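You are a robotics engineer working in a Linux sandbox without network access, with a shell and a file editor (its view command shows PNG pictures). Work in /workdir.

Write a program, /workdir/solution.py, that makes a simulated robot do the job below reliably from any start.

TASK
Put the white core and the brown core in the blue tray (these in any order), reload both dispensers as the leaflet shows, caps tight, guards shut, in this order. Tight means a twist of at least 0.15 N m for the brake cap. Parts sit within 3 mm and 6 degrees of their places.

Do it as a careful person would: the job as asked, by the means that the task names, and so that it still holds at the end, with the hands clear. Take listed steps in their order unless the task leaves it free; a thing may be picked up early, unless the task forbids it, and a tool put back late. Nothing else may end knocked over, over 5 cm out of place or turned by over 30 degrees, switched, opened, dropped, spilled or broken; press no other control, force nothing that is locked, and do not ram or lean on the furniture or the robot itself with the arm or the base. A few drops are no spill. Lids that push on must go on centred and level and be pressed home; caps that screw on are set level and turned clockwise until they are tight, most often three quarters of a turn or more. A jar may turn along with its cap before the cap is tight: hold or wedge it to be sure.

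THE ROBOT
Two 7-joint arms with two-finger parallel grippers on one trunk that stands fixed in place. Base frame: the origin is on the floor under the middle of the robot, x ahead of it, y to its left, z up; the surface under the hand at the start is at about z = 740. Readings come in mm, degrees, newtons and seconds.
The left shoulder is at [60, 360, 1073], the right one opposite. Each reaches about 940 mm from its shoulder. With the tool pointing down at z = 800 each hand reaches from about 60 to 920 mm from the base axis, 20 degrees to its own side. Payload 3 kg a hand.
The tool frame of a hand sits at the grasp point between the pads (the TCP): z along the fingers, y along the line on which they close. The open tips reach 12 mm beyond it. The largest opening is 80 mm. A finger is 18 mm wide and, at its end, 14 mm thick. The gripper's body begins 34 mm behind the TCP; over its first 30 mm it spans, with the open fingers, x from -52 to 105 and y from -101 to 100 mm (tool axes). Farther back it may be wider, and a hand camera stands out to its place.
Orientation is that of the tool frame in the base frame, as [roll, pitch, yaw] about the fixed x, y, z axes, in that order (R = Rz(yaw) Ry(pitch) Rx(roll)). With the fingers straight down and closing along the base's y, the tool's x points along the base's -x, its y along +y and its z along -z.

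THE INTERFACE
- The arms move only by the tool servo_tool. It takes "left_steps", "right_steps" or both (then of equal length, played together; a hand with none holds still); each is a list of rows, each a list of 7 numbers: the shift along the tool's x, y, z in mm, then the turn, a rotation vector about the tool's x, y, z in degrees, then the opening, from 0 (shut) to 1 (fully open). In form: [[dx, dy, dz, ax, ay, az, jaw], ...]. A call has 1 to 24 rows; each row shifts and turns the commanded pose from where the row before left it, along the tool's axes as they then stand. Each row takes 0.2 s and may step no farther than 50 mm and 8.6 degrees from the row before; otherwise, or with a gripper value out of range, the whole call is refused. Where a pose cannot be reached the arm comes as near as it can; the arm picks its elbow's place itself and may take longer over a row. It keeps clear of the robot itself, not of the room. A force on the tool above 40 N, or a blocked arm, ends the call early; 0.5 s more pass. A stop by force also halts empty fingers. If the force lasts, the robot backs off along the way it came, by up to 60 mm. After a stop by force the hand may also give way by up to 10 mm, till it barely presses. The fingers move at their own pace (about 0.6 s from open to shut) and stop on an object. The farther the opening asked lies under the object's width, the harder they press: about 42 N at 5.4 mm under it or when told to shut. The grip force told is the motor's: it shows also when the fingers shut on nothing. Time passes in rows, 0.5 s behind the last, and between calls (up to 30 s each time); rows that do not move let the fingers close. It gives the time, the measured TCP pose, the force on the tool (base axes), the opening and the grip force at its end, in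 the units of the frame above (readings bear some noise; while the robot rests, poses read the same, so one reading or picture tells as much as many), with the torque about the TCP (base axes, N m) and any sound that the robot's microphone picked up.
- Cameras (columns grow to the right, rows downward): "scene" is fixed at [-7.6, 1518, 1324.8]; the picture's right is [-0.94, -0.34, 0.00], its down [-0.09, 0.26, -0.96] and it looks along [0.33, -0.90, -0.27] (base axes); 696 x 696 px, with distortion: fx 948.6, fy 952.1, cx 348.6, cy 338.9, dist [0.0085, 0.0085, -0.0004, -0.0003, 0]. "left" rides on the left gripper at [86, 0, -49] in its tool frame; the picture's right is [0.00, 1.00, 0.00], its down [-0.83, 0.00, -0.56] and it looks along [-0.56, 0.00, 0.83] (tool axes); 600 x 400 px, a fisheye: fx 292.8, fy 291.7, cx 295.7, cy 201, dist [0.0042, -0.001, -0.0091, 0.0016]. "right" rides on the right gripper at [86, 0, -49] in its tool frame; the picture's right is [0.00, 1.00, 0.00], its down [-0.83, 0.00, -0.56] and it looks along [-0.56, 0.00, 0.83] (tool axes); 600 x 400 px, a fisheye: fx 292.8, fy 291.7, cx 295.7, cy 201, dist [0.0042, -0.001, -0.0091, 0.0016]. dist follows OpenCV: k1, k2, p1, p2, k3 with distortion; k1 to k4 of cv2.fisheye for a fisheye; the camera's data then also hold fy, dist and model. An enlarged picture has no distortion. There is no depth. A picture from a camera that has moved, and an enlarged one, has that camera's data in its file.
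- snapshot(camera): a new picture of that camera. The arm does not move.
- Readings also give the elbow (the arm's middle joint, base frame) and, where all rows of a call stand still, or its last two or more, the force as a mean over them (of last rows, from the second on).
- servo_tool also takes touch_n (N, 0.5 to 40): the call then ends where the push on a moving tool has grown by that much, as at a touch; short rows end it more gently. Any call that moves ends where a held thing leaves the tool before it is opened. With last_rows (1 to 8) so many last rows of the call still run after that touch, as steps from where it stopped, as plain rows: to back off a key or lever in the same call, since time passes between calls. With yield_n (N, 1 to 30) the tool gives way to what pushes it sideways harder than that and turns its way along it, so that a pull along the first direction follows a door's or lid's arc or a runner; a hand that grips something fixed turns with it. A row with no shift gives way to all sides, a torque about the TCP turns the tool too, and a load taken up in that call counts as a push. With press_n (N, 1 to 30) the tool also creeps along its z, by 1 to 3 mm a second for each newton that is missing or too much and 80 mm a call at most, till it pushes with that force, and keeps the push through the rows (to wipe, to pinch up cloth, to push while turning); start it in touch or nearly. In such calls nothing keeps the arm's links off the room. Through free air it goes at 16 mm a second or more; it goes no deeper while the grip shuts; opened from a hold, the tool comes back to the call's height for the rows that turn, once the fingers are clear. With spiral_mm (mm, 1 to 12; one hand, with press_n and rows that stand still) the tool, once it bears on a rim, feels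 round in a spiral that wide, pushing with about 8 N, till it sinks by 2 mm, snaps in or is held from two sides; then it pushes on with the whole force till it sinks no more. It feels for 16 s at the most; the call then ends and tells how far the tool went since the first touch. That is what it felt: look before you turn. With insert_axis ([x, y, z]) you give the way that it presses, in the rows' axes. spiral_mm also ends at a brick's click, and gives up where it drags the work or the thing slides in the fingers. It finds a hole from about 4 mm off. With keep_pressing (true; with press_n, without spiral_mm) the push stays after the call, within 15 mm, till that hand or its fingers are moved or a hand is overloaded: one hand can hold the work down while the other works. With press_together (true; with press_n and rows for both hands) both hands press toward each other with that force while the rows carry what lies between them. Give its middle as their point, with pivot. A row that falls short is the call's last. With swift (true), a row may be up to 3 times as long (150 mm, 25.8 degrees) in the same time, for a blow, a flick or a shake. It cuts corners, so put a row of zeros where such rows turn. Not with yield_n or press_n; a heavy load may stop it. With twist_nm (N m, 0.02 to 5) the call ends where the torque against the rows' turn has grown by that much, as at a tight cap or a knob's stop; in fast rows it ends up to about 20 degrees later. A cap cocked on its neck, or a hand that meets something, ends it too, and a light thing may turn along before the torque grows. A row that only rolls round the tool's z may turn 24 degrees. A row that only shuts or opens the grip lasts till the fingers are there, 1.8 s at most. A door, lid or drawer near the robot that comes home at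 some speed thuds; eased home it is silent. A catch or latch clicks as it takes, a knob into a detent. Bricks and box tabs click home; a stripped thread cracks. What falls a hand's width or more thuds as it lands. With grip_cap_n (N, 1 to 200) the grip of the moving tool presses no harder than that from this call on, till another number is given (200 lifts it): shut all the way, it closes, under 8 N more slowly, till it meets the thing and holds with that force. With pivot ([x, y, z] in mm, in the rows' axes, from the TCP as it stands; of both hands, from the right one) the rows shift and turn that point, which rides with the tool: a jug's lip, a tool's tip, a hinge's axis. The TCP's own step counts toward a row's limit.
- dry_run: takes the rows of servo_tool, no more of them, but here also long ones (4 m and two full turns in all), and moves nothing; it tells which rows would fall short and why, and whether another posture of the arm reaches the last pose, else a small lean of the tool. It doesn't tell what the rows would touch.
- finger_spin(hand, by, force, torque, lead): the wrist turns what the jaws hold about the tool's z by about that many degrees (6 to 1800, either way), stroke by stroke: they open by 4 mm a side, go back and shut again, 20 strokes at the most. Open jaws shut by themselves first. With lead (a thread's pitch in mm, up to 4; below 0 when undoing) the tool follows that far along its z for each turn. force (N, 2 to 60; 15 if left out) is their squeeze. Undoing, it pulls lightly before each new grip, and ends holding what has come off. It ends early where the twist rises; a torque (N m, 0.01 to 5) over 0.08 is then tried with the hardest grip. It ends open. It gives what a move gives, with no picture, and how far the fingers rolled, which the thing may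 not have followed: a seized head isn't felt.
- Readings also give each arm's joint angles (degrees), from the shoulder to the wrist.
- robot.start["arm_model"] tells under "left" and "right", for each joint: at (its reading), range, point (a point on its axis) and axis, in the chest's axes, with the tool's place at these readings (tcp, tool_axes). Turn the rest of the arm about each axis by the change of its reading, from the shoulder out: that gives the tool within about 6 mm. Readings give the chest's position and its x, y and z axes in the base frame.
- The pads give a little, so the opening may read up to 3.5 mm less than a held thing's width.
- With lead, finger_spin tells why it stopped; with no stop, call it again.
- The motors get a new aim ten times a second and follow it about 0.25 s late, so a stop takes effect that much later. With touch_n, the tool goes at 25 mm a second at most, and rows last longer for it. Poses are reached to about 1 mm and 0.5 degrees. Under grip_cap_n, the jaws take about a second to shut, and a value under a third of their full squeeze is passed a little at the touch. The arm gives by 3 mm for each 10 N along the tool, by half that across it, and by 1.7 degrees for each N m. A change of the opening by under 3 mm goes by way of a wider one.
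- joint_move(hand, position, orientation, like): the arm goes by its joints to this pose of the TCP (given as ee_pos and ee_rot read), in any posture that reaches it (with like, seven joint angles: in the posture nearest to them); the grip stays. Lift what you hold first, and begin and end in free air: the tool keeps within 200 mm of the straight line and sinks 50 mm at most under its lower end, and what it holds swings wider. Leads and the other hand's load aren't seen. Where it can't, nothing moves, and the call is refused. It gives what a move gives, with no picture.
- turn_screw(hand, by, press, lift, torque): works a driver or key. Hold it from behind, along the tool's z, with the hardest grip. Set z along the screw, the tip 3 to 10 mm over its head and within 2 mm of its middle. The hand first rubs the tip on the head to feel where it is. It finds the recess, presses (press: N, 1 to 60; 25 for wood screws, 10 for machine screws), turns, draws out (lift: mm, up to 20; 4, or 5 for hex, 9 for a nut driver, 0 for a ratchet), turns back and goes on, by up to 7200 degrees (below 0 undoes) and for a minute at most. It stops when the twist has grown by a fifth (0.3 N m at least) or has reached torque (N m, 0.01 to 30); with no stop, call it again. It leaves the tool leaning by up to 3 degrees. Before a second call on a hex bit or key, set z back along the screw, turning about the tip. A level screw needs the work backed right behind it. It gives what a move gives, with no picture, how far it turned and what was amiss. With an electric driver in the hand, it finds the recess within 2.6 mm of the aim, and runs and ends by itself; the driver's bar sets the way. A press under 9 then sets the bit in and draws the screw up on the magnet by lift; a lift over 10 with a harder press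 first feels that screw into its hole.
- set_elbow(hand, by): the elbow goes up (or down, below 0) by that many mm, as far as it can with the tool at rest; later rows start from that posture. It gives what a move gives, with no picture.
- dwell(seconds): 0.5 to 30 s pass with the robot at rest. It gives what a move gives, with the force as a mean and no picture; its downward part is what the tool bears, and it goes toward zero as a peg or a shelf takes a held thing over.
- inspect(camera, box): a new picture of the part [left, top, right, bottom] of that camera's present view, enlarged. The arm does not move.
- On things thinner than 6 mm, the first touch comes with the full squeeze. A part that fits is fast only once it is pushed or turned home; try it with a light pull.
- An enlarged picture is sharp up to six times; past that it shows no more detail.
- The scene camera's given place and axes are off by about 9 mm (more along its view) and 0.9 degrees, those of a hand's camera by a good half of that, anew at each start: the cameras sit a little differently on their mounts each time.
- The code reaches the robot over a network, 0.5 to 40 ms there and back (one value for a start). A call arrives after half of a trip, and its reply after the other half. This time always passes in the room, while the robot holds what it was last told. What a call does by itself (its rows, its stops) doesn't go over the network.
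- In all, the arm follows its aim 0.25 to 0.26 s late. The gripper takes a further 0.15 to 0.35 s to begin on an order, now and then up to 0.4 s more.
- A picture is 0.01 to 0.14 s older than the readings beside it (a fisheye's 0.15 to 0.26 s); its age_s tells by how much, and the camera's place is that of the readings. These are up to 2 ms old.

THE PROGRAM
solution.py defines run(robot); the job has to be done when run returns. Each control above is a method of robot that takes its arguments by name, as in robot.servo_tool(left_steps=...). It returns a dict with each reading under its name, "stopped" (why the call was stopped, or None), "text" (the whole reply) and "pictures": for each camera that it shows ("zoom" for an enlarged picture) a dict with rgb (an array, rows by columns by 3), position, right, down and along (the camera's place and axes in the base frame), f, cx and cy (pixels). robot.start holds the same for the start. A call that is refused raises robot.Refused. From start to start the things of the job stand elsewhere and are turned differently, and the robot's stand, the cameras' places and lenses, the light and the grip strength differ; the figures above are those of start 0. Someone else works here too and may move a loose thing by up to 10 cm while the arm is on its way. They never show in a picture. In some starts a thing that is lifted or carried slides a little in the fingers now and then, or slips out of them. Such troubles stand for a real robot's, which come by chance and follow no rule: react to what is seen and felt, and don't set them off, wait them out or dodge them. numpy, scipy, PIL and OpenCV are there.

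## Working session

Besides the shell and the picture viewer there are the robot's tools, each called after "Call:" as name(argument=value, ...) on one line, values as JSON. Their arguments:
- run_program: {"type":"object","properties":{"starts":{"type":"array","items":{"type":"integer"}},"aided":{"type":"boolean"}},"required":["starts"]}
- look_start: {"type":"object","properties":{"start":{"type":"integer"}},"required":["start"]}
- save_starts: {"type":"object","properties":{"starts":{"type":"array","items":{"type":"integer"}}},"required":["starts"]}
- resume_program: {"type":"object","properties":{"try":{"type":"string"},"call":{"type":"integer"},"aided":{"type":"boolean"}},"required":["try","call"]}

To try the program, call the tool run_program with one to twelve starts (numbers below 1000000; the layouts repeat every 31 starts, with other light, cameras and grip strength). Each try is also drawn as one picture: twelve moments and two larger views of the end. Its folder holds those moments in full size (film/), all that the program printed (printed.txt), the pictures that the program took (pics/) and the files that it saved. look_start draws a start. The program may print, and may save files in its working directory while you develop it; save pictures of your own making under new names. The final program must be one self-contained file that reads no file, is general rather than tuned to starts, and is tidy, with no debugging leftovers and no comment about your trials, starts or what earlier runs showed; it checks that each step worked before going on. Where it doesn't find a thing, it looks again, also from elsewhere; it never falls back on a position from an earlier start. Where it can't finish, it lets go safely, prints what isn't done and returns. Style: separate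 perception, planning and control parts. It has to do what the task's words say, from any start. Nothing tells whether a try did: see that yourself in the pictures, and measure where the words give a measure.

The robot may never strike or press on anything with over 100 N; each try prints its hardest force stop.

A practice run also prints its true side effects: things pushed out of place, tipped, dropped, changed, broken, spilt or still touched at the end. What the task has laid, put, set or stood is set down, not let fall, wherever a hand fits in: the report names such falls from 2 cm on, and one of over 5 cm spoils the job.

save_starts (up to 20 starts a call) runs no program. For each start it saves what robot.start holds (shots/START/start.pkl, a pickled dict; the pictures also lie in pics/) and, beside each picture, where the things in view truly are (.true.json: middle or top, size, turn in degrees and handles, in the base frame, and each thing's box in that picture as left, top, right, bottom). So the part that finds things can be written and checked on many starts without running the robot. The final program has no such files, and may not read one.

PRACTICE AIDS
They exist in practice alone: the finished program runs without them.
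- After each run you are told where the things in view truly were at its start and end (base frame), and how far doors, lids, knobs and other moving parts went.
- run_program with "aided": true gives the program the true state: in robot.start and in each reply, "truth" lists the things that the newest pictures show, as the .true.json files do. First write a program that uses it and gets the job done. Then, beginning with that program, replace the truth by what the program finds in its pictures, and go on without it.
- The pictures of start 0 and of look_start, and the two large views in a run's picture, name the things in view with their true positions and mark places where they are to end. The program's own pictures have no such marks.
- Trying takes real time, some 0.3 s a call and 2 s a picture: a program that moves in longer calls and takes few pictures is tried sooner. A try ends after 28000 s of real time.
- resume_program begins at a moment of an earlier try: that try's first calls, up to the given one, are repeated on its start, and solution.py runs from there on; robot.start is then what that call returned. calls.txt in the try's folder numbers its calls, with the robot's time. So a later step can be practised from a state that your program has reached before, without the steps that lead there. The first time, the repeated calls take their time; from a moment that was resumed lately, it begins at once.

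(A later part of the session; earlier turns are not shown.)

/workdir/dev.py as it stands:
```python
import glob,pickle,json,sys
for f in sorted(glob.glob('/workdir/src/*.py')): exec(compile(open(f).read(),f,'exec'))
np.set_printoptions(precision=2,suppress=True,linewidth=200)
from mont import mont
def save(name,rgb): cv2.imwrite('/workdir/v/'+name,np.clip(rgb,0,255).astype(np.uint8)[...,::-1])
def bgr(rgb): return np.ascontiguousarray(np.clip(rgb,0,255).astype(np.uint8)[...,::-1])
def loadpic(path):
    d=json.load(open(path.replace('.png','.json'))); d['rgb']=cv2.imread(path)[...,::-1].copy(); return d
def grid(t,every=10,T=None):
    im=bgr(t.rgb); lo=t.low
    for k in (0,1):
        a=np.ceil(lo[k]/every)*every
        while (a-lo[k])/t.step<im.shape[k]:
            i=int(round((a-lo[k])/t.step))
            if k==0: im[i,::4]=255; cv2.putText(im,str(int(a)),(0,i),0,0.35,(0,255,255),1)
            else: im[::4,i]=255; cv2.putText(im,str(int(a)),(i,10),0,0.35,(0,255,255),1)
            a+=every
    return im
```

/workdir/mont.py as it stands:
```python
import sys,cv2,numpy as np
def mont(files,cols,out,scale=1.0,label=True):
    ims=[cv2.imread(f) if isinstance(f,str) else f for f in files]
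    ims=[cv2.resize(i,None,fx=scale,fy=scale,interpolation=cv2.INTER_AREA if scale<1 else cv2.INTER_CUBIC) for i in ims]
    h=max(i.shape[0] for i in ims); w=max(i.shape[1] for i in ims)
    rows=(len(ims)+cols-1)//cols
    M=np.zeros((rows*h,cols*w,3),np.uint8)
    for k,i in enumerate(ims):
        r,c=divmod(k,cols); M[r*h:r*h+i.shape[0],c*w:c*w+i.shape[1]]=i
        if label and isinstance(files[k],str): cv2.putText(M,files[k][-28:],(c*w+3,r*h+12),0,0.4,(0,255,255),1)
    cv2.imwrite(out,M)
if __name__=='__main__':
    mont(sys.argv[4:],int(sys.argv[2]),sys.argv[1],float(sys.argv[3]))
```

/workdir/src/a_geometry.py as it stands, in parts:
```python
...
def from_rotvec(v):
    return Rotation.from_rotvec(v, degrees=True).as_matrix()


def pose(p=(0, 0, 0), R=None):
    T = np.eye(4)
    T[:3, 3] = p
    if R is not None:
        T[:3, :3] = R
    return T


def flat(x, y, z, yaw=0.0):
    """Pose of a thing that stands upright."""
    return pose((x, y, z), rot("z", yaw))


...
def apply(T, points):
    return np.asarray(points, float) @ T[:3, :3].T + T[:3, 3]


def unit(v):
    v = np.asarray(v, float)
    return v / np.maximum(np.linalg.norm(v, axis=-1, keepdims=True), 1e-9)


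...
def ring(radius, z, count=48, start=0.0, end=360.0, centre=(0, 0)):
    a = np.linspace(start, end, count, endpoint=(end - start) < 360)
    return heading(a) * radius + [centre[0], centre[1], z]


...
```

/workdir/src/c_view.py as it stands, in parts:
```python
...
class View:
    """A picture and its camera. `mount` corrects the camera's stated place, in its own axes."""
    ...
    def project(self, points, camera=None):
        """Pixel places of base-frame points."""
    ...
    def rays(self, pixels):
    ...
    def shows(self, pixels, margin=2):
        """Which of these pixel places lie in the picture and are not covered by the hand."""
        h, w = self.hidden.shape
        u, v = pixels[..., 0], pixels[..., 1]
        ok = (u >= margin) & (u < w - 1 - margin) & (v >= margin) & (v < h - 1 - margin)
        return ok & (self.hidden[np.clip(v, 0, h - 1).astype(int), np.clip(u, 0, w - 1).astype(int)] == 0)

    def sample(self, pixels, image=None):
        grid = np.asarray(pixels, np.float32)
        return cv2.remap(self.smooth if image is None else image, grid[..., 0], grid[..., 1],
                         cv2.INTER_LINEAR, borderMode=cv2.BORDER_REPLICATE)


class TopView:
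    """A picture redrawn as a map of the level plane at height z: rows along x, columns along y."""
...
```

View /workdir/v/a.png

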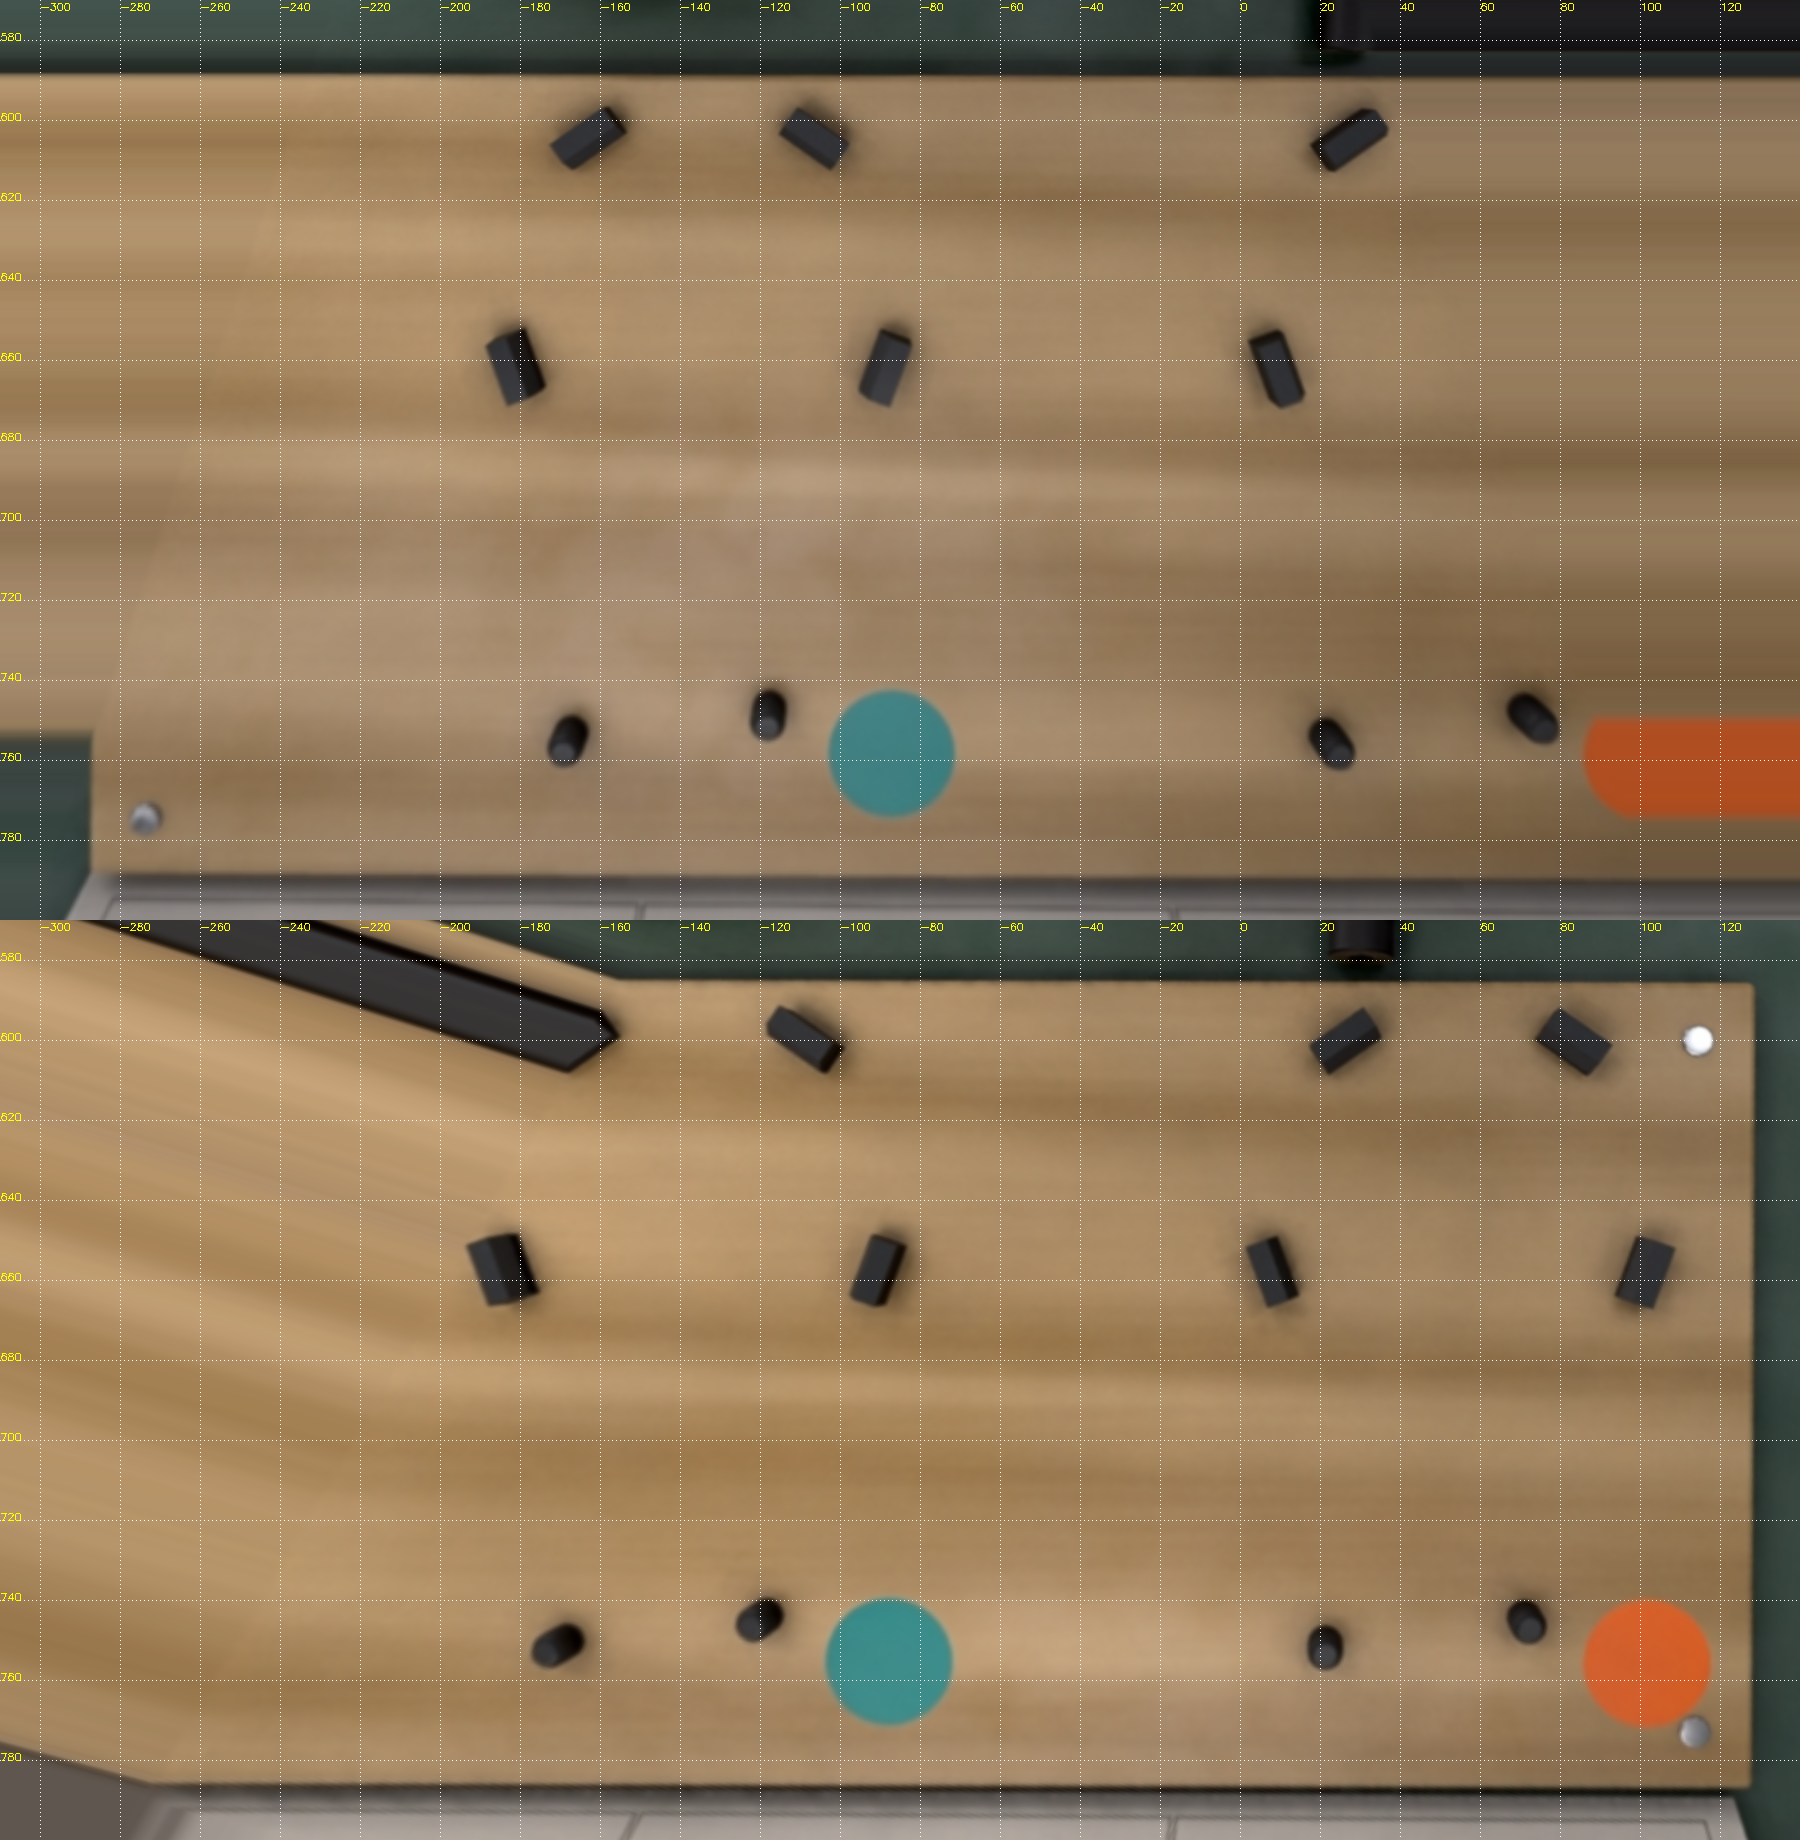

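```bash
cd /workdir; cat > src/d_edges.py <<'E'

# ======================================================================== perception: fitting edges
# A model is a function (pose, view) -> list of Edges. Edge points are in the thing's own frame and
# run counterclockwise round the side that `cue` rates higher; with no cue any change of colour counts.


class Edges:
    def __init__(self, points, ahead, cue=None):
        self.points, self.ahead, self.cue = points, ahead, cue

    def only(self, keep):
        return Edges(self.points[keep], self.ahead[keep], self.cue)


def darkness(rgb):
    return -rgb.mean(-1)


def brightness(rgb):
    return rgb.mean(-1)


def arc(radius, z, cue=None, start=0.0, end=360.0, centre=(0, 0), hole=False):
    count = int(max(16, radius * 2.5) * (end - start) / 360) + 2
    turn = -0.5 if hole else 0.5
    return Edges(ring(radius, z, count, start, end, centre),
                 ring(radius, z, count, start + turn, end + turn, centre), cue)


def lines(corners, cue=None, closed=True, spacing=2.0, trim=0.7):
    corners = np.asarray(corners, float)
    points, ahead = [np.zeros((0, 3))], [np.zeros((0, 3))]
    for a, b in zip(corners if closed else corners[:-1], np.roll(corners, -1, 0)):
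        length = np.linalg.norm(b - a)
        count = max(1, int(length / spacing))
        along = np.linspace(trim, length - trim, count) if count > 1 else np.array([length / 2])
        points.append(a + along[:, None] * unit(b - a))
        ahead.append(points[-1] + 0.2 * unit(b - a))
    return Edges(np.vstack(points), np.vstack(ahead), cue)


def outline(vertices, T, view, cue=None, spacing=2.0):
    """The edges that a convex solid shows against its background."""
    hull = cv2.convexHull(view.project(apply(T, vertices)).astype(np.float32), clockwise=True, returnPoints=False)
    return lines(vertices[hull[:, 0]], cue, spacing=spacing)


def unhidden(edges, solids, T, view, margin=2.0):
    """Those edge points that lie outside the outlines of some convex solids of the same thing."""
    pixels = view.project(apply(T, edges.points))
    keep = np.ones(len(pixels), bool)
    for vertices in solids:
        hull = cv2.convexHull(view.project(apply(T, vertices)).astype(np.float32))[:, 0].astype(float)
        side = unit(np.roll(hull, -1, 0) - hull)
        offset = pixels[:, None] - hull
        keep &= (side[:, 0] * offset[..., 1] - side[:, 1] * offset[..., 0]).min(1) < -margin
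    return edges.only(keep)


def find_edges(view, T, edges, reach, least=7.0):
    """Search across the drawn edges, `reach` pixels each way: (points, pixels, normals, number tried)."""
    a, b = view.project(apply(T, edges.points)), view.project(apply(T, edges.ahead))
    keep = view.shows(a, 4)
    points, a, along = edges.points[keep], a[keep], unit(b - a)[keep]
    if not len(a):
        return points, a, a, 0
    normal = np.stack([-along[:, 1], along[:, 0]], -1)
    s = np.arange(-reach - 2, reach + 2.01, 0.5)
    line = a[:, None] + s[None, :, None] * normal[:, None]
    profile = sum(view.sample(line + k * along[:, None]) for k in (-1.5, 0, 1.5)) / 3
    if edges.cue is None:
        step = np.linalg.norm(profile[:, :-4] - profile[:, 4:], axis=-1) / np.sqrt(3)
    else:
        value = edges.cue(profile)
        step = value[:, :-4] - value[:, 4:]
    s = s[2:-2]
    left, mid, right = step[:, :-2], step[:, 1:-1], step[:, 2:]
    peaks = np.where((mid >= left) & (mid > right) & (mid > least), np.sqrt(np.maximum(mid, 0)), 0)
    best = np.argmax(peaks * np.exp(-(s[1:-1] / (1.5 * reach)) ** 2), 1)
    i = np.arange(len(a))
    bend = np.minimum(left[i, best] - 2 * mid[i, best] + right[i, best], -1e-6)
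    offset = s[1:-1][best] + 0.25 * (left[i, best] - right[i, best]) / bend
    found = peaks[i, best] > 0
    return points[found], (a + offset[:, None] * normal)[found], normal[found], len(a)


class Fit:
    """Result of a fit: parameters, the share of drawn edge points that met an edge, and how many did."""

    def __init__(self, x, share, count):
        self.x, self.share, self.count, self.pose = x, share, count, None


def fit_edges(views, model, place, slack, reaches, camera=None):
    """Fit parameters x, which start at zero and are held loosely to it within `slack`.

    place(x) is the thing's pose; camera(x, view), if given, is the pose of a view's camera.
    """
    slack = np.asarray(slack, float)
    x = np.zeros(len(slack))
    for reach in reaches:
        matches, tried = [], 0
        for view in views:
            if camera is not None:
                view.pose = camera(x, view)
            found = [find_edges(view, place(x), edges, reach) for edges in model(place(x), view)]
            tried += sum(f[3] for f in found)
            matches.append([view] + [np.vstack([f[k] for f in found]) for k in range(3)])

        def misses(y):
            T = place(y)
            return np.concatenate([((v.project(apply(T, p), camera and camera(y, v)) - u) * n).sum(1)
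                                   for v, p, u, n in matches])

        if sum(len(m[1]) for m in matches) < 12:
            return Fit(x, 0.0, 0)
        x = least_squares(lambda y: np.r_[misses(y), y / slack], x, loss="cauchy", x_scale=slack,
                          f_scale=max(0.6, reach / 5), max_nfev=25).x
    count = int((np.abs(misses(x)) < 1.3).sum())
    return Fit(x, count / max(tried, 1), count)


def fit_pose(views, model, guess, slack, reaches=(14, 8, 4, 3)):
    """Refine a pose. slack: how far it may be off in x, y, z and in turns about them; 0 fixes it."""
    slack = np.asarray(slack, float)
    free = slack > 0

    def place(x):
        full = np.zeros(6)
        full[free] = x
        return pose(guess[:3, 3] + full[:3], from_rotvec(full[3:]) @ guess[:3, :3])

    fit = fit_edges(views, model, place, slack[free], reaches)
    fit.pose = place(fit.x)
    return fit

E
cat >> dev.py <<'E'
def draw(view,model,T,scale=1,reach=4):
    im=cv2.resize(bgr(view.rgb),None,fx=scale,fy=scale,interpolation=cv2.INTER_CUBIC)
    for e in model(T,view):
        if not len(e.points): continue
        px=view.project(apply(T,e.points)); ok=view.shows(px)
        for u in px[ok]: cv2.circle(im,tuple(int(v) for v in np.round(((u+.5)*scale-.5)*8)),5,(255,0,255),-1,cv2.LINE_AA,3)
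    return im
def freefit(views,modelf,x0,slack,place,camera=None,reaches=(14,10,6,4,3,3)):
    """fit including shape parameters: modelf(x,T,view,ref) -> edges; re-evaluated with frozen topology by finite differences"""
    x=np.array(x0,float); slack=np.array(slack,float)
    for reach in reaches:
        M=[]
        for v in views:
            if camera: v.pose=camera(x,v)
            T=place(x,v)
            for verts_f,kind,cue in modelf(v):
                V=verts_f(x)
                if kind=='hull':
                    idx=cv2.convexHull(v.project(apply(T,V)).astype(np.float32),clockwise=True,returnPoints=False)[:,0]; closed=True
                else: idx=np.arange(len(V)); closed=kind=='loop'
                I,J,F=[],[],[]
                for a,b in zip(idx if closed else idx[:-1],np.roll(idx,-1)):
                    L=np.linalg.norm(V[b]-V[a]); n=max(1,int(L/2))
                    for f in (np.linspace(.7,L-.7,n)/L if n>1 else [.5]): I.append(a);J.append(b);F.append(f)
                I,J,F=np.array(I),np.array(J),np.array(F)[:,None]
                P=V[I]*(1-F)+V[J]*F
                p,u,n,_=find_edges(v,T,Edges(P,P+.2*unit(V[J]-V[I]),cue),reach)
                if not len(p): continue
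                k=np.argmin(np.linalg.norm(p[:,None]-P[None],axis=-1),1)
                M.append((v,verts_f,I[k],J[k],F[k],u,n))
        def res(y):
            out=[];cache={};cc={}
            for v,vf,I,J,F,u,n in M:
                if vf not in cache: cache[vf]=vf(y)
                if id(v) not in cc: cc[id(v)]=(place(y,v),camera(y,v) if camera else None)
                V=cache[vf]; T,c=cc[id(v)]
                out.append(((v.project(apply(T,V[I]*(1-F)+V[J]*F),c)-u)*n).sum(1))
            return np.concatenate(out)
        x=least_squares(lambda y:np.r_[res(y),(y-x0)/slack],x,loss='cauchy',f_scale=max(.6,reach/5),x_scale=slack,max_nfev=12).x
        r=res(x); print(reach,len(r),np.median(np.abs(r)),(np.abs(r)<1.3).mean())
    if camera:
        for v in views: v.pose=camera(x,v)
    return x
E
cat > t1.py <<'E'
exec(open('dev.py').read())
D=pickle.load(open('runs/005_start0/D.pkl','rb'))[:14]
views=[View(d['pic']) for d in D]
for v,d in zip(views,D): v.h=d['h']
names=['bx','by','bz','yaw']+['c%d'%i for i in range(12)]+'pitch a1 a2 rin rmid rout len h p1x p1y p2x p2y pr pr2 ph ph2 dx dy dr'.split()
x0=np.array([643,-135.5,752,0]+[0]*12+[190,70,145,45,48,53,16,9,103,17,109,-33,4.5,3,10,8,114,47,16],float)
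sl=[10,10,5,3]+[5,5,5,1,1,1]*2+[3]*19
N={n:i for i,n in enumerate(names)}
def block(k,which,sg):
    def f(x):
        g=lambda n:x[N[n]]
        L=g('len')/2
        V=np.array([[r,y,z] for y in(-L,L) for r,z in((g('rin'),0),(g('rout'),0),(g('rout'),g('h')),(g('rmid'),g('h')))])
        return apply(flat(0,k*g('pitch'),0,sg*g(which)),V)
    return f
def peg(k,n):
    def f(x):
        g=lambda n:x[N[n]]; c=(g(n+'x'),g(n+'y')+k*g('pitch'))
        return np.vstack([ring(g('pr'),0,16,centre=c),ring(g('pr'),g('ph2'),16,centre=c),ring(g('pr2'),g('ph'),16,centre=c)])
    return f
def dot(k): return lambda x: ring(x[N['dr']],0,60,centre=(x[N['dx']],x[N['dy']]+k*x[N['pitch']]))
parts=[(block(k,w,s),'hull',darkness) for k in(0,1) for w in('a1','a2') for s in(-1,1)]+[(peg(k,n),'hull',darkness) for k in(0,1) for n in('p1','p2')]+[(dot(k),'loop',None) for k in(0,1)]
def cam(x,v):
    c=x[4:10] if v.h=='right' else x[10:16]
    return v.stated@pose(c[:3],from_rotvec(c[3:]))
place=lambda x,v: flat(*x[:4])
x=freefit(views,lambda v:parts,x0,sl,place,cam,reaches=(20,14,10,6,4,3))
print({n:round(float(v),2) for n,v in zip(names,x)})
pickle.dump(x,open('cal0.pkl','wb'))
model=lambda T,v:[outline(f(x),T,v,c) if k=='hull' else lines(f(x),c) for f,k,c in parts]
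for v in views:
    F=fit_pose([v],model,flat(*x[:4]),[3,3,0,0,0,2],(4,3)); print(v.h,F.x,F.share,F.count)
mont([draw(views[i],model,flat(*x[:4]),1.5) for i in (1,5,12,13)],2,'v/a.png')
E
time python3 t1.py
```

```text
20 4896 0.4746730137781858 0.8907271241830066
14 4657 0.4049103472773429 0.9424522224608117
10 4676 0.39999145458794955 0.946535500427716
6 4774 0.38804395103257905 0.9457478005865103
4 4769 0.37406539548615503 0.941287481652338
3 4776 0.36031499642582454 0.9340452261306532
{'bx': 643.67, 'by': -133.01, 'bz': 751.48, 'yaw': -0.39, 'c0': 2.24, 'c1': -0.13, 'c2': 3.81, 'c3': 0.36, 'c4': -0.29, 'c5': 0.08, 'c6': -0.08, 'c7': -1.58, 'c8': 6.26, 'c9': -0.42, 'c10': 0.07, 'c11': 0.27, 'pitch': 185.93, 'a1': 70.02, 'a2': 145.04, 'rin': 43.63, 'rmid': 45.64, 'rout': 51.86, 'len': 15.64, 'h': 7.02, 'p1x': 101.14, 'p1y': 16.81, 'p2x': 107.53, 'p2y': -31.99, 'pr': 4.29, 'pr2': 3.13, 'ph': 8.59, 'ph2': 6.61, 'dx': 112.46, 'dy': 47.02, 'dr': 15.56}
right [-0.09  0.03  0.  ] 0.9584569732937686 323
right [-0.08 -0.15  0.  ] 0.9788519637462235 324
right [0.01 0.27 0.  ] 1.0 330
right [-0.06  0.05 -0.01] 1.0 286
right [0.14 0.03 0.02] 0.9779005524861878 354
right [-0.61  0.51  0.02] 0.9382716049382716 228
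right [0.13 0.08 0.02] 0.9444444444444444 238
left [0.26 0.1  0.01] 0.981675392670157 375
left [ 0.26 -0.3  -0.04] 0.9604221635883905 364
left [-0.09 -0.16  0.01] 1.0 371
left [ 0.26 -0.09  0.03] 1.0 427
left [-0.4  -0.1   0.03] 0.995085995085995 405
left [-0.01 -0.14  0.06] 0.8823529411764706 360
left [0.16 0.06 0.05] 0.7777777777777778 196
real	0m12.978s
user	0m15.859s
sys	0m0.210s
```

View /workdir/v/a.png

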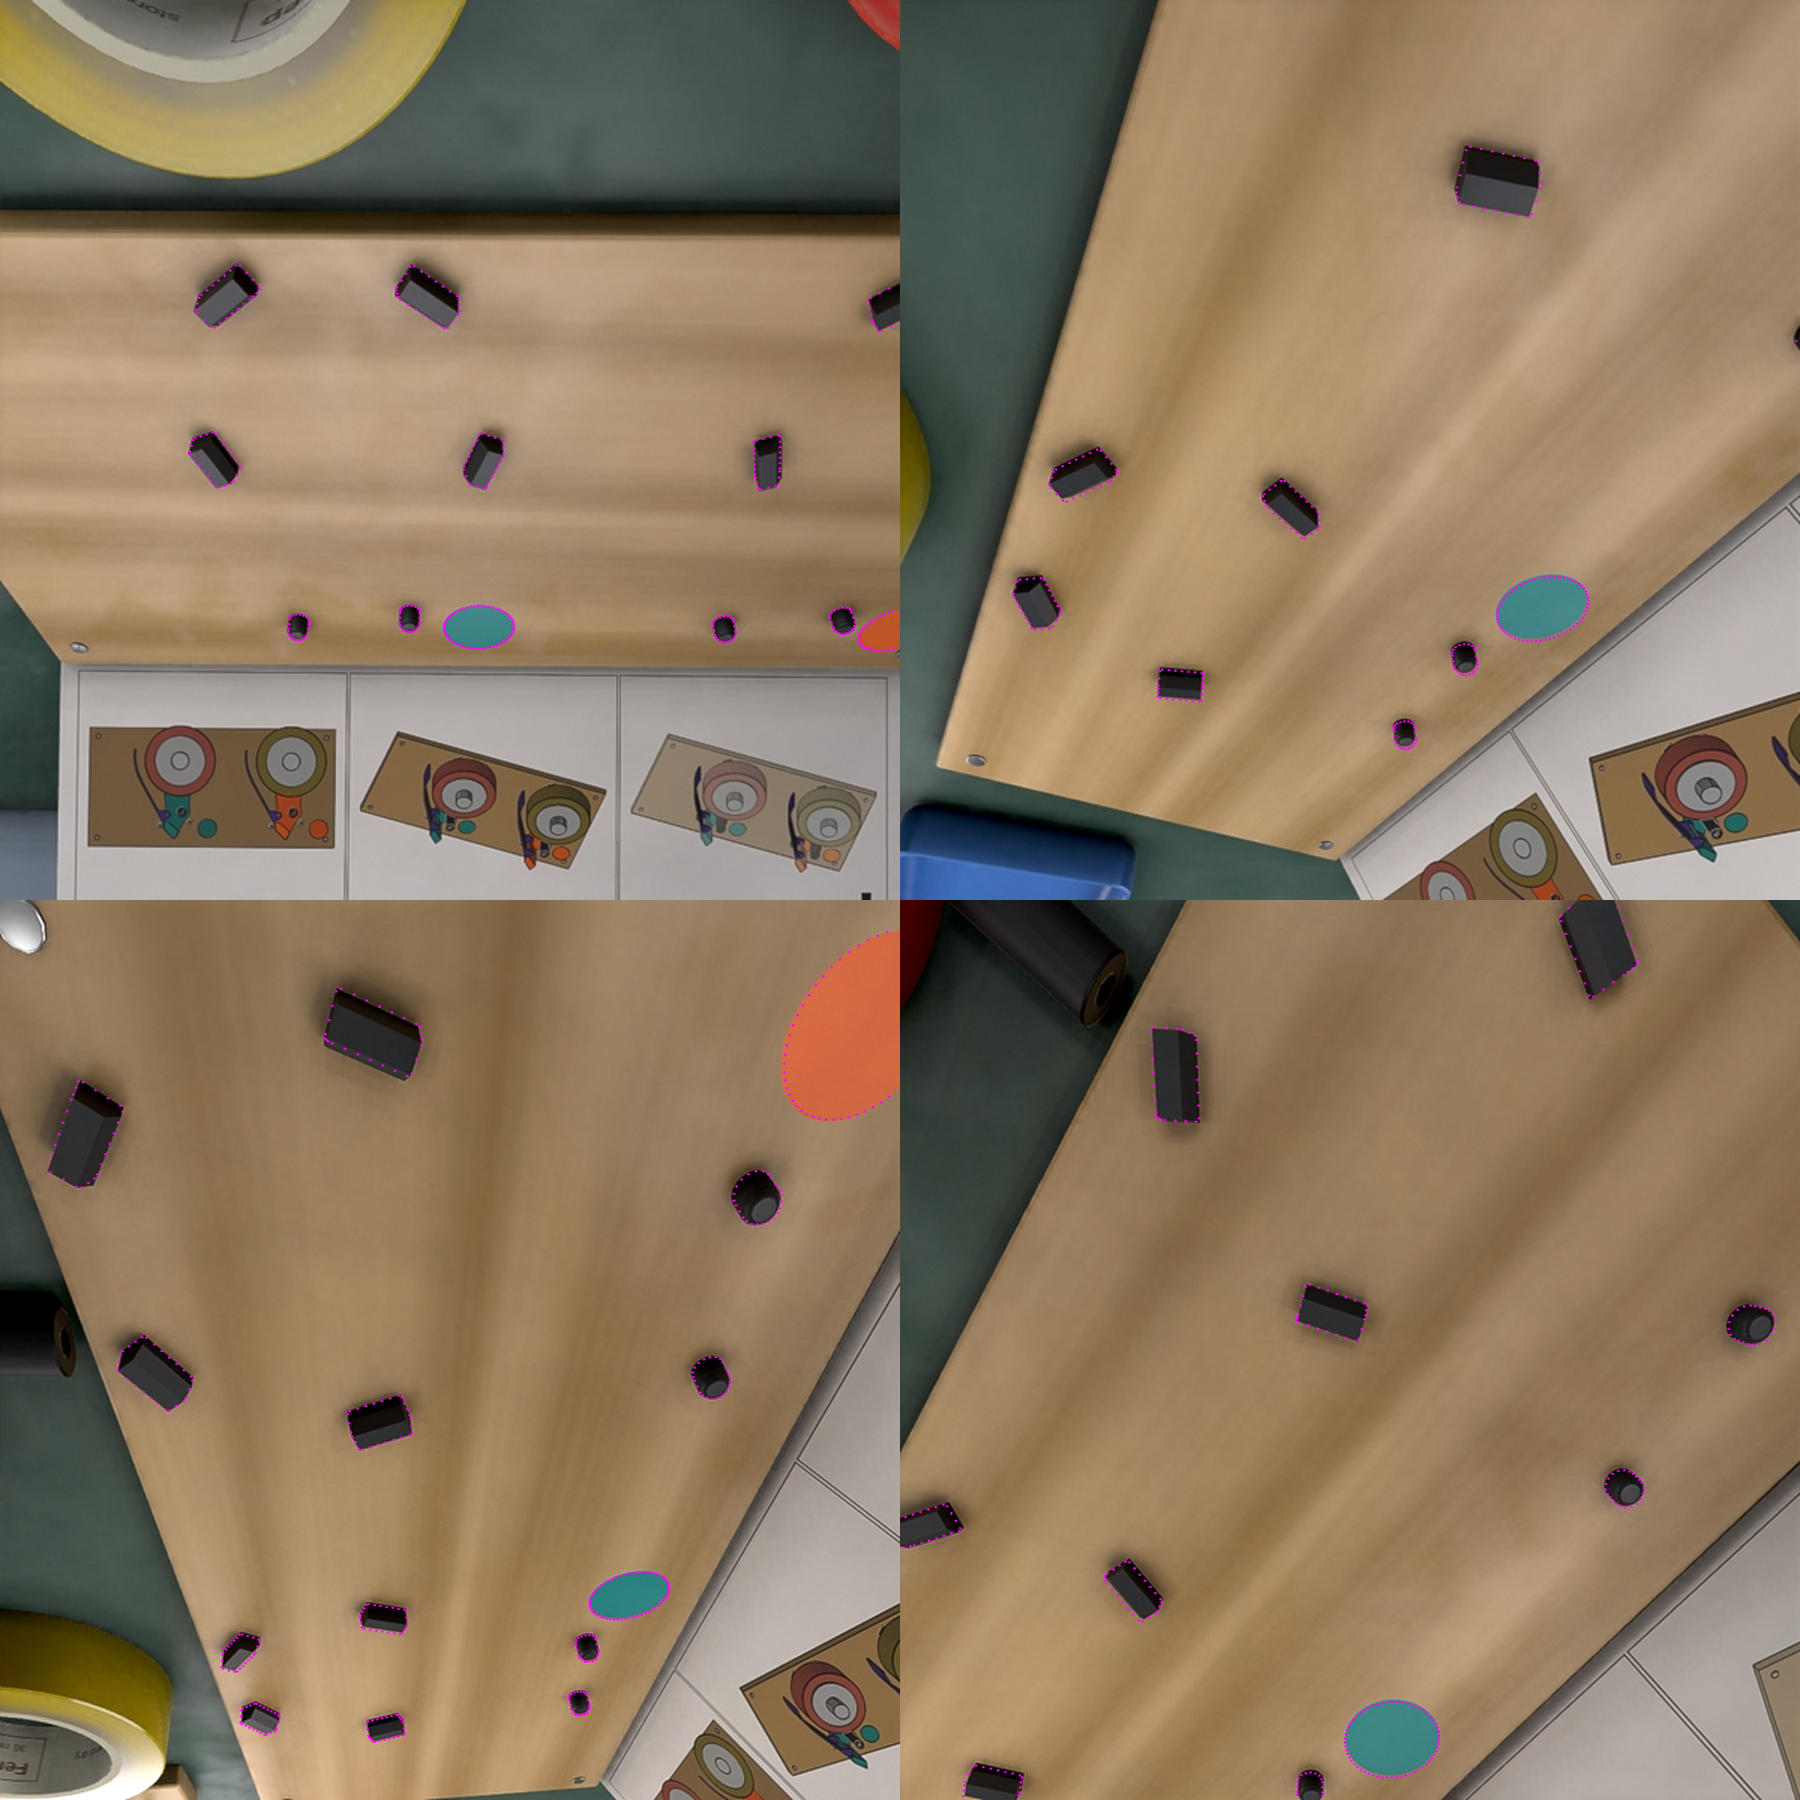

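```bash
cd /workdir; python3 - <<'E'
s=open('t1.py').read()
s=s.replace("dx dy dr'.split()","dx dy dr fr fl'.split()").replace("114,47,16]","114,47,16,0,0]").replace("[3]*19","[3]*19+[3,3]")
s=s.replace("""    return v.stated@pose(c[:3],from_rotvec(c[3:]))""","""    v.f=v.fy=v.f0*(1+x[N['fr' if v.h=='right' else 'fl']]/100)
    return v.stated@pose(c[:3],from_rotvec(c[3:]))""").replace("v.h=d['h']","v.h=d['h']; v.f0=v.f")
open('t1.py','w').write(s)
E
sed -i 's/max_nfev=12/max_nfev=40/' dev.py; time python3 t1.py
```

```text
20 4896 0.44145765695853134 0.8913398692810458
14 4662 0.3759560349558484 0.9480909480909481
10 4774 0.36592198408818444 0.9524507750314202
6 4767 0.35729463669696904 0.9500734214390602
4 4773 0.34715164758906647 0.9453174104336896
3 4767 0.34079212959315064 0.9450388084749318
{'bx': 643.67, 'by': -132.97, 'bz': 751.41, 'yaw': -0.37, 'c0': 2.18, 'c1': -0.06, 'c2': 3.11, 'c3': 0.37, 'c4': -0.27, 'c5': 0.08, 'c6': 0.06, 'c7': -1.36, 'c8': 4.49, 'c9': -0.38, 'c10': 0.05, 'c11': 0.26, 'pitch': 185.99, 'a1': 70.01, 'a2': 145.04, 'rin': 43.68, 'rmid': 45.53, 'rout': 51.9, 'len': 15.63, 'h': 7.07, 'p1x': 101.21, 'p1y': 16.78, 'p2x': 107.58, 'p2y': -32.05, 'pr': 4.29, 'pr2': 3.13, 'ph': 8.66, 'ph2': 6.57, 'dx': 112.49, 'dy': 46.97, 'dr': 15.57, 'fr': 0.26, 'fl': 0.72}
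right [-0.08  0.03  0.  ] 0.9762611275964391 329
right [-0.06 -0.14 -0.  ] 0.9788519637462235 324
right [-0.03  0.26  0.  ] 1.0 330
right [-0.03  0.03 -0.  ] 1.0 286
right [0.14 0.03 0.02] 0.9862637362637363 359
right [-0.61  0.46  0.02] 0.9382716049382716 228
right [0.1  0.03 0.02] 0.9603174603174603 242
left [0.38 0.11 0.  ] 0.9659685863874345 369
left [ 0.49 -0.22 -0.07] 0.9102902374670184 345
left [-0.13 -0.18 -0.  ] 1.0 371
left [ 0.33 -0.13  0.03] 1.0 427
left [-0.27 -0.16  0.04] 1.0 407
left [-0.03 -0.01  0.04] 0.9364303178484108 383
left [0.12 0.11 0.04] 0.921875 236
real	0m14.731s
user	0m16.938s
sys	0m0.175s
```

```bash
cd /workdir; cat > t2.py <<'E'
exec(open('dev.py').read())
M={'right':pose([2.24,-.13,3.81],from_rotvec([.36,-.29,.08])),'left':pose([-.08,-1.58,6.26],from_rotvec([-.42,.07,.27]))}
V={n:View(loadpic(f'runs/004_start0/pics/{n:03d}_zoom.png'),M['left' if n<55 else 'right']) for n in (14,18,22,26,30,33,37,40,44,49,52,57,61,65)}
def tri(obs):
    A=np.zeros((3,3));b=np.zeros(3)
    for n,u in obs.items():
        d=V[n].rays(np.array(u,float)); P=np.eye(3)-np.outer(d,d); A+=P; b+=P@V[n].eye
    p=np.linalg.solve(A,b); return p,max(np.linalg.norm(V[n].project(p)-u) for n,u in obs.items())
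if __name__=='__main__':
  for name,o in dict(stud={14:(149,374),18:(161,414),22:(176,283),26:(262,482),30:(141,342),37:(308,299)},
     pin={14:(339,239),18:(348,287),22:(393,350),26:(235,288),30:(337,240),33:(244,149)},
     hinge={14:(384,289),18:(391,338),22:(370,404),26:(303,281),30:(382,276),33:(353,268)},
     nosetip={14:(462,198),18:(485,262),30:(451,202),33:(537,51)},
     nose2={14:(426,202),18:(449,264),30:(416,205),33:(447,60)},
     nose3={14:(410,266),18:(422,322),30:(405,266),33:(414,222)},
     nose4={14:(421,284),18:(434,332),30:(416,279),33:(440,257)},
     nose5={14:(447,266),18:(467,311),30:(440,257),33:(497,214)},
     rackpin={57:(201,232),61:(269,253)},rackpin2={57:(208,507),61:(114,416)},roller={57:(305,144),61:(402,344)},
     ).items(): print(name,*tri(o))
  ims=[grid(TopView(V[n],z,(440,210),(620,430),0.25),10) for n,z in ((14,744),(30,744),(18,744),(26,744))]
  mont(ims,2,'v/a.png')
E
python3 t2.py
```

```text
stud [519.55 263.29 798.83] 6.868641157598225
pin [471.58 334.18 785.08] 3.190488793925629
hinge [489.59 350.63 789.72] 5.064912656399219
nosetip [458.77 378.02 789.61] 3.9050837420996833
nose2 [459.76 365.27 789.3 ] 2.3506510558008062
nose3 [482.97 360.39 788.24] 4.640077546194118
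nose4 [488.39 364.87 787.47] 5.649235262848844
nose5 [480.87 374.41 786.94] 5.780469851791387
rackpin [ 472.62 -257.98  765.81] 0.7763108047167051
rackpin2 [ 527.33 -258.15  765.31] 1.018512942827385
roller [ 460.14 -237.41  787.19] 0.3184019157524788
```

View /workdir/v/a.png

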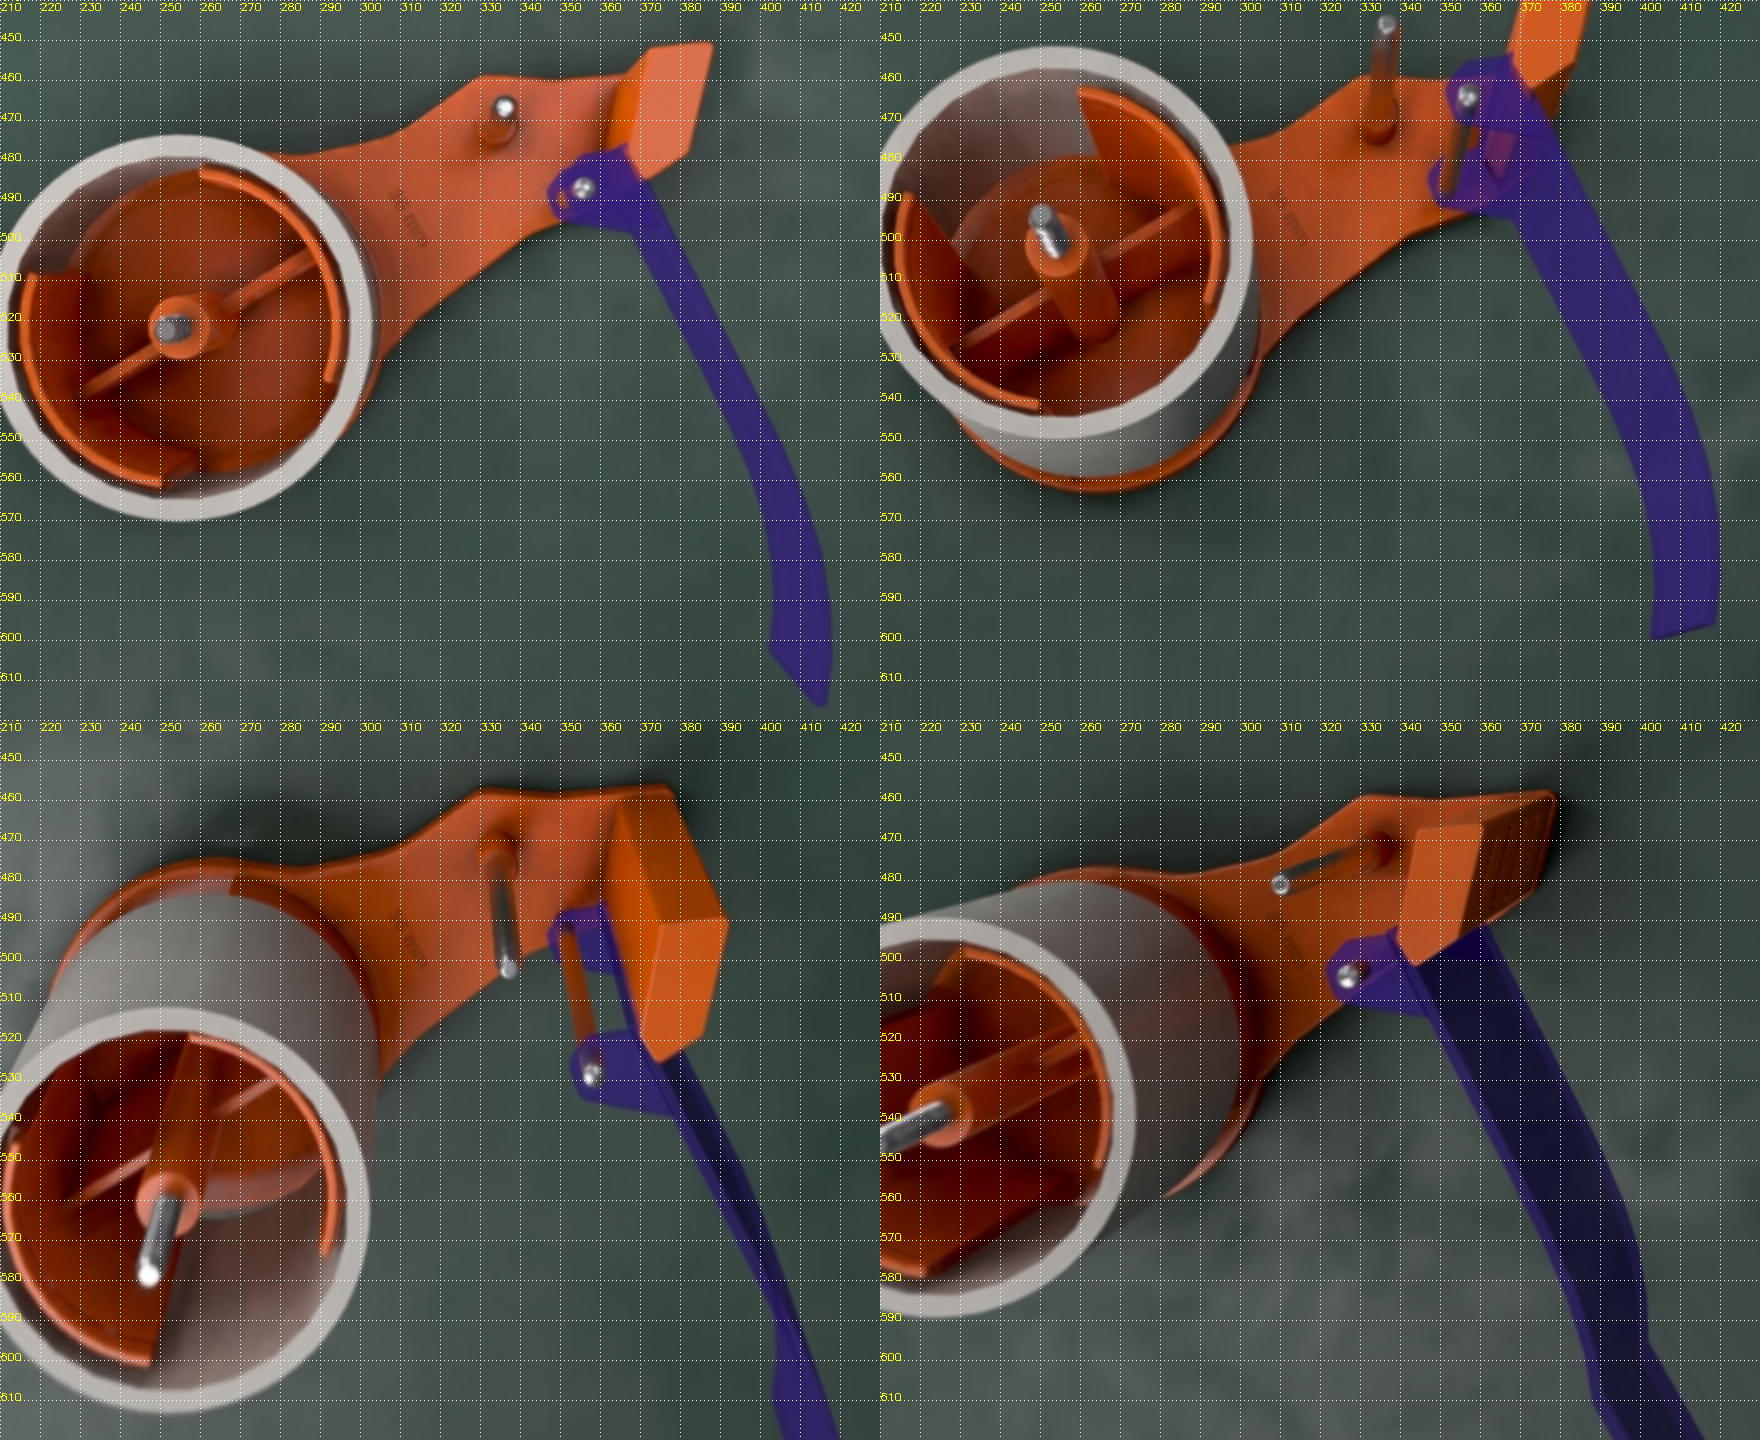

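```bash
cd /workdir; cat > t3.py <<'E'
exec(open('t2.py').read().split("if __name__")[0])
O=dict(stud={14:(149,374),18:(161,414),22:(176,283),26:(262,482),30:(141,342),37:(308,299)},
     pin={14:(339,239),18:(348,287),22:(393,350),26:(235,288),30:(337,240),33:(244,149)},
     hinge={14:(384,289),18:(391,338),22:(370,404),26:(303,281),30:(382,276),33:(353,268)},
     nosetip={14:(462,198),18:(485,262),30:(451,202),33:(537,51)},
     nose2={14:(426,202),18:(449,264),30:(416,205),33:(447,60)},
     nose4={14:(421,284),18:(434,332),30:(416,279),33:(440,257)})
def res(c):
    out=[]
    for n in V: V[n].pose=V[n].stated@pose(c[:3],from_rotvec(c[3:]))
    for o in O.values():
        p,_=tri(o); out+=[V[n].project(p)-u for n,u in o.items()]
    return np.r_[np.concatenate(out),c/[5,5,5,.5,.5,.5]]
r=least_squares(res,np.zeros(6)); print(r.x,np.abs(r.fun).max())
for k,o in O.items(): print(k,*tri(o))
print(json.load(open('runs/004_start0/pics/000_left.json')));print(json.load(open('runs/005_start0/pics/000_left.json')))
a=cv2.imread('runs/004_start0/pics/000_left.png').astype(float);b=cv2.imread('runs/005_start0/pics/000_left.png').astype(float);print(np.abs(a-b).mean())
D=pickle.load(open('runs/005_start0/D.pkl','rb'))
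for d in D[:14]: print(d['pic']['position'],d['pic']['f'],d['pic']['cx'],d['pic']['cy'])
for n in V: print(V[n].stated[:3,3],V[n].f,V[n].cx,V[n].cy)
E
python3 t3.py
```

```text
[-0.58  0.9   0.32 -0.18  0.19 -0.2 ] 3.3390427875317528
stud [520.09 262.   799.57] 1.0505693504278604
pin [470.61 333.71 785.32] 0.7516277550186368
hinge [488.93 350.7  789.96] 1.6819072754521507
nosetip [457.07 378.44 790.15] 1.643268880193276
nose2 [458.2  365.38 789.83] 2.997623624785899
nose4 [487.53 365.21 787.79] 3.7610603823678668
{'position': [419.1, 185.6, 1108.9], 'right': [0.001, 1.0, 0.0005], 'down': [0.8269, -0.001, 0.5625], 'along': [0.5625, -0.0001, -0.8269], 'f': 292.8, 'cx': 295.7, 'cy': 201.0, 'fy': 291.7, 'dist': [0.0042, -0.001, -0.0091, 0.0016], 'model': 'fisheye', 'age_s': 0.247}
{'position': [419.1, 185.6, 1108.9], 'right': [0.001, 1.0, 0.0005], 'down': [0.8269, -0.001, 0.5625], 'along': [0.5625, -0.0001, -0.8269], 'f': 292.8, 'cx': 295.7, 'cy': 201.0, 'fy': 291.7, 'dist': [0.0042, -0.001, -0.0091, 0.0016], 'model': 'fisheye', 'age_s': 0.247}
0.0
[ 586.2  -98.7 1032.9] 517.1 299.0 475.9
[ 477.5 -100.4  964.2] 517.1 299.0 475.9
[ 664.2 -171.  1029.4] 517.1 299.0 475.9
[ 663.7  -28.6 1031. ] 517.1 299.0 475.9
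[ 661.1  -82.8 1068.5] 517.1 299.0 475.9
[594.   42.6 943.7] 517.1 299.0 475.9
[645.8 -78.8 978.3] 517.1 299.0 475.9
[ 588.   -20.3 1032.7] 517.1 299.0 475.9
[477.5 -21.4 964.2] 517.1 299.0 475.9
[ 664.3  -90.9 1031.5] 517.1 299.0 475.9
[ 665.    48.7 1031.2] 517.1 299.0 475.9
[ 648.    20.5 1056.8] 517.1 299.0 475.9
[654.  157.9 926.1] 517.1 299.0 475.9
[644.8  28.  963.8] 517.1 299.0 475.9
[ 506.1  320.2 1061.9] 684.5 301.9 513.6
[319.8 317.2 989.1] 684.5 301.9 513.6
[ 420.2  174.7 1008.3] 684.5 301.9 513.6
[ 422.7  462.6 1006.6] 684.5 301.9 513.6
[ 626.4  318.9 1031.8] 684.5 301.9 513.6
[ 495.   342.7 1000.6] 1269.4 300.7 643.5
[521.3 261.  998.5] 1269.4 300.7 643.5
[683.8 217.4 979. ] 1269.4 300.7 643.5
[510.  215.5 898.4] 1269.4 300.7 643.5
[560.4  32.6 977.8] 1604.5 303.8 726.7
[401.6   6.9 986.7] 836.2 300.6 544.3
[ 490.6 -238.8  986.8] 1049.2 300.8 592.3
[ 375.8 -333.6  934.5] 1049.2 300.8 592.3
[ 448.9 -399.1 1048.5] 684.5 301.9 513.6
```

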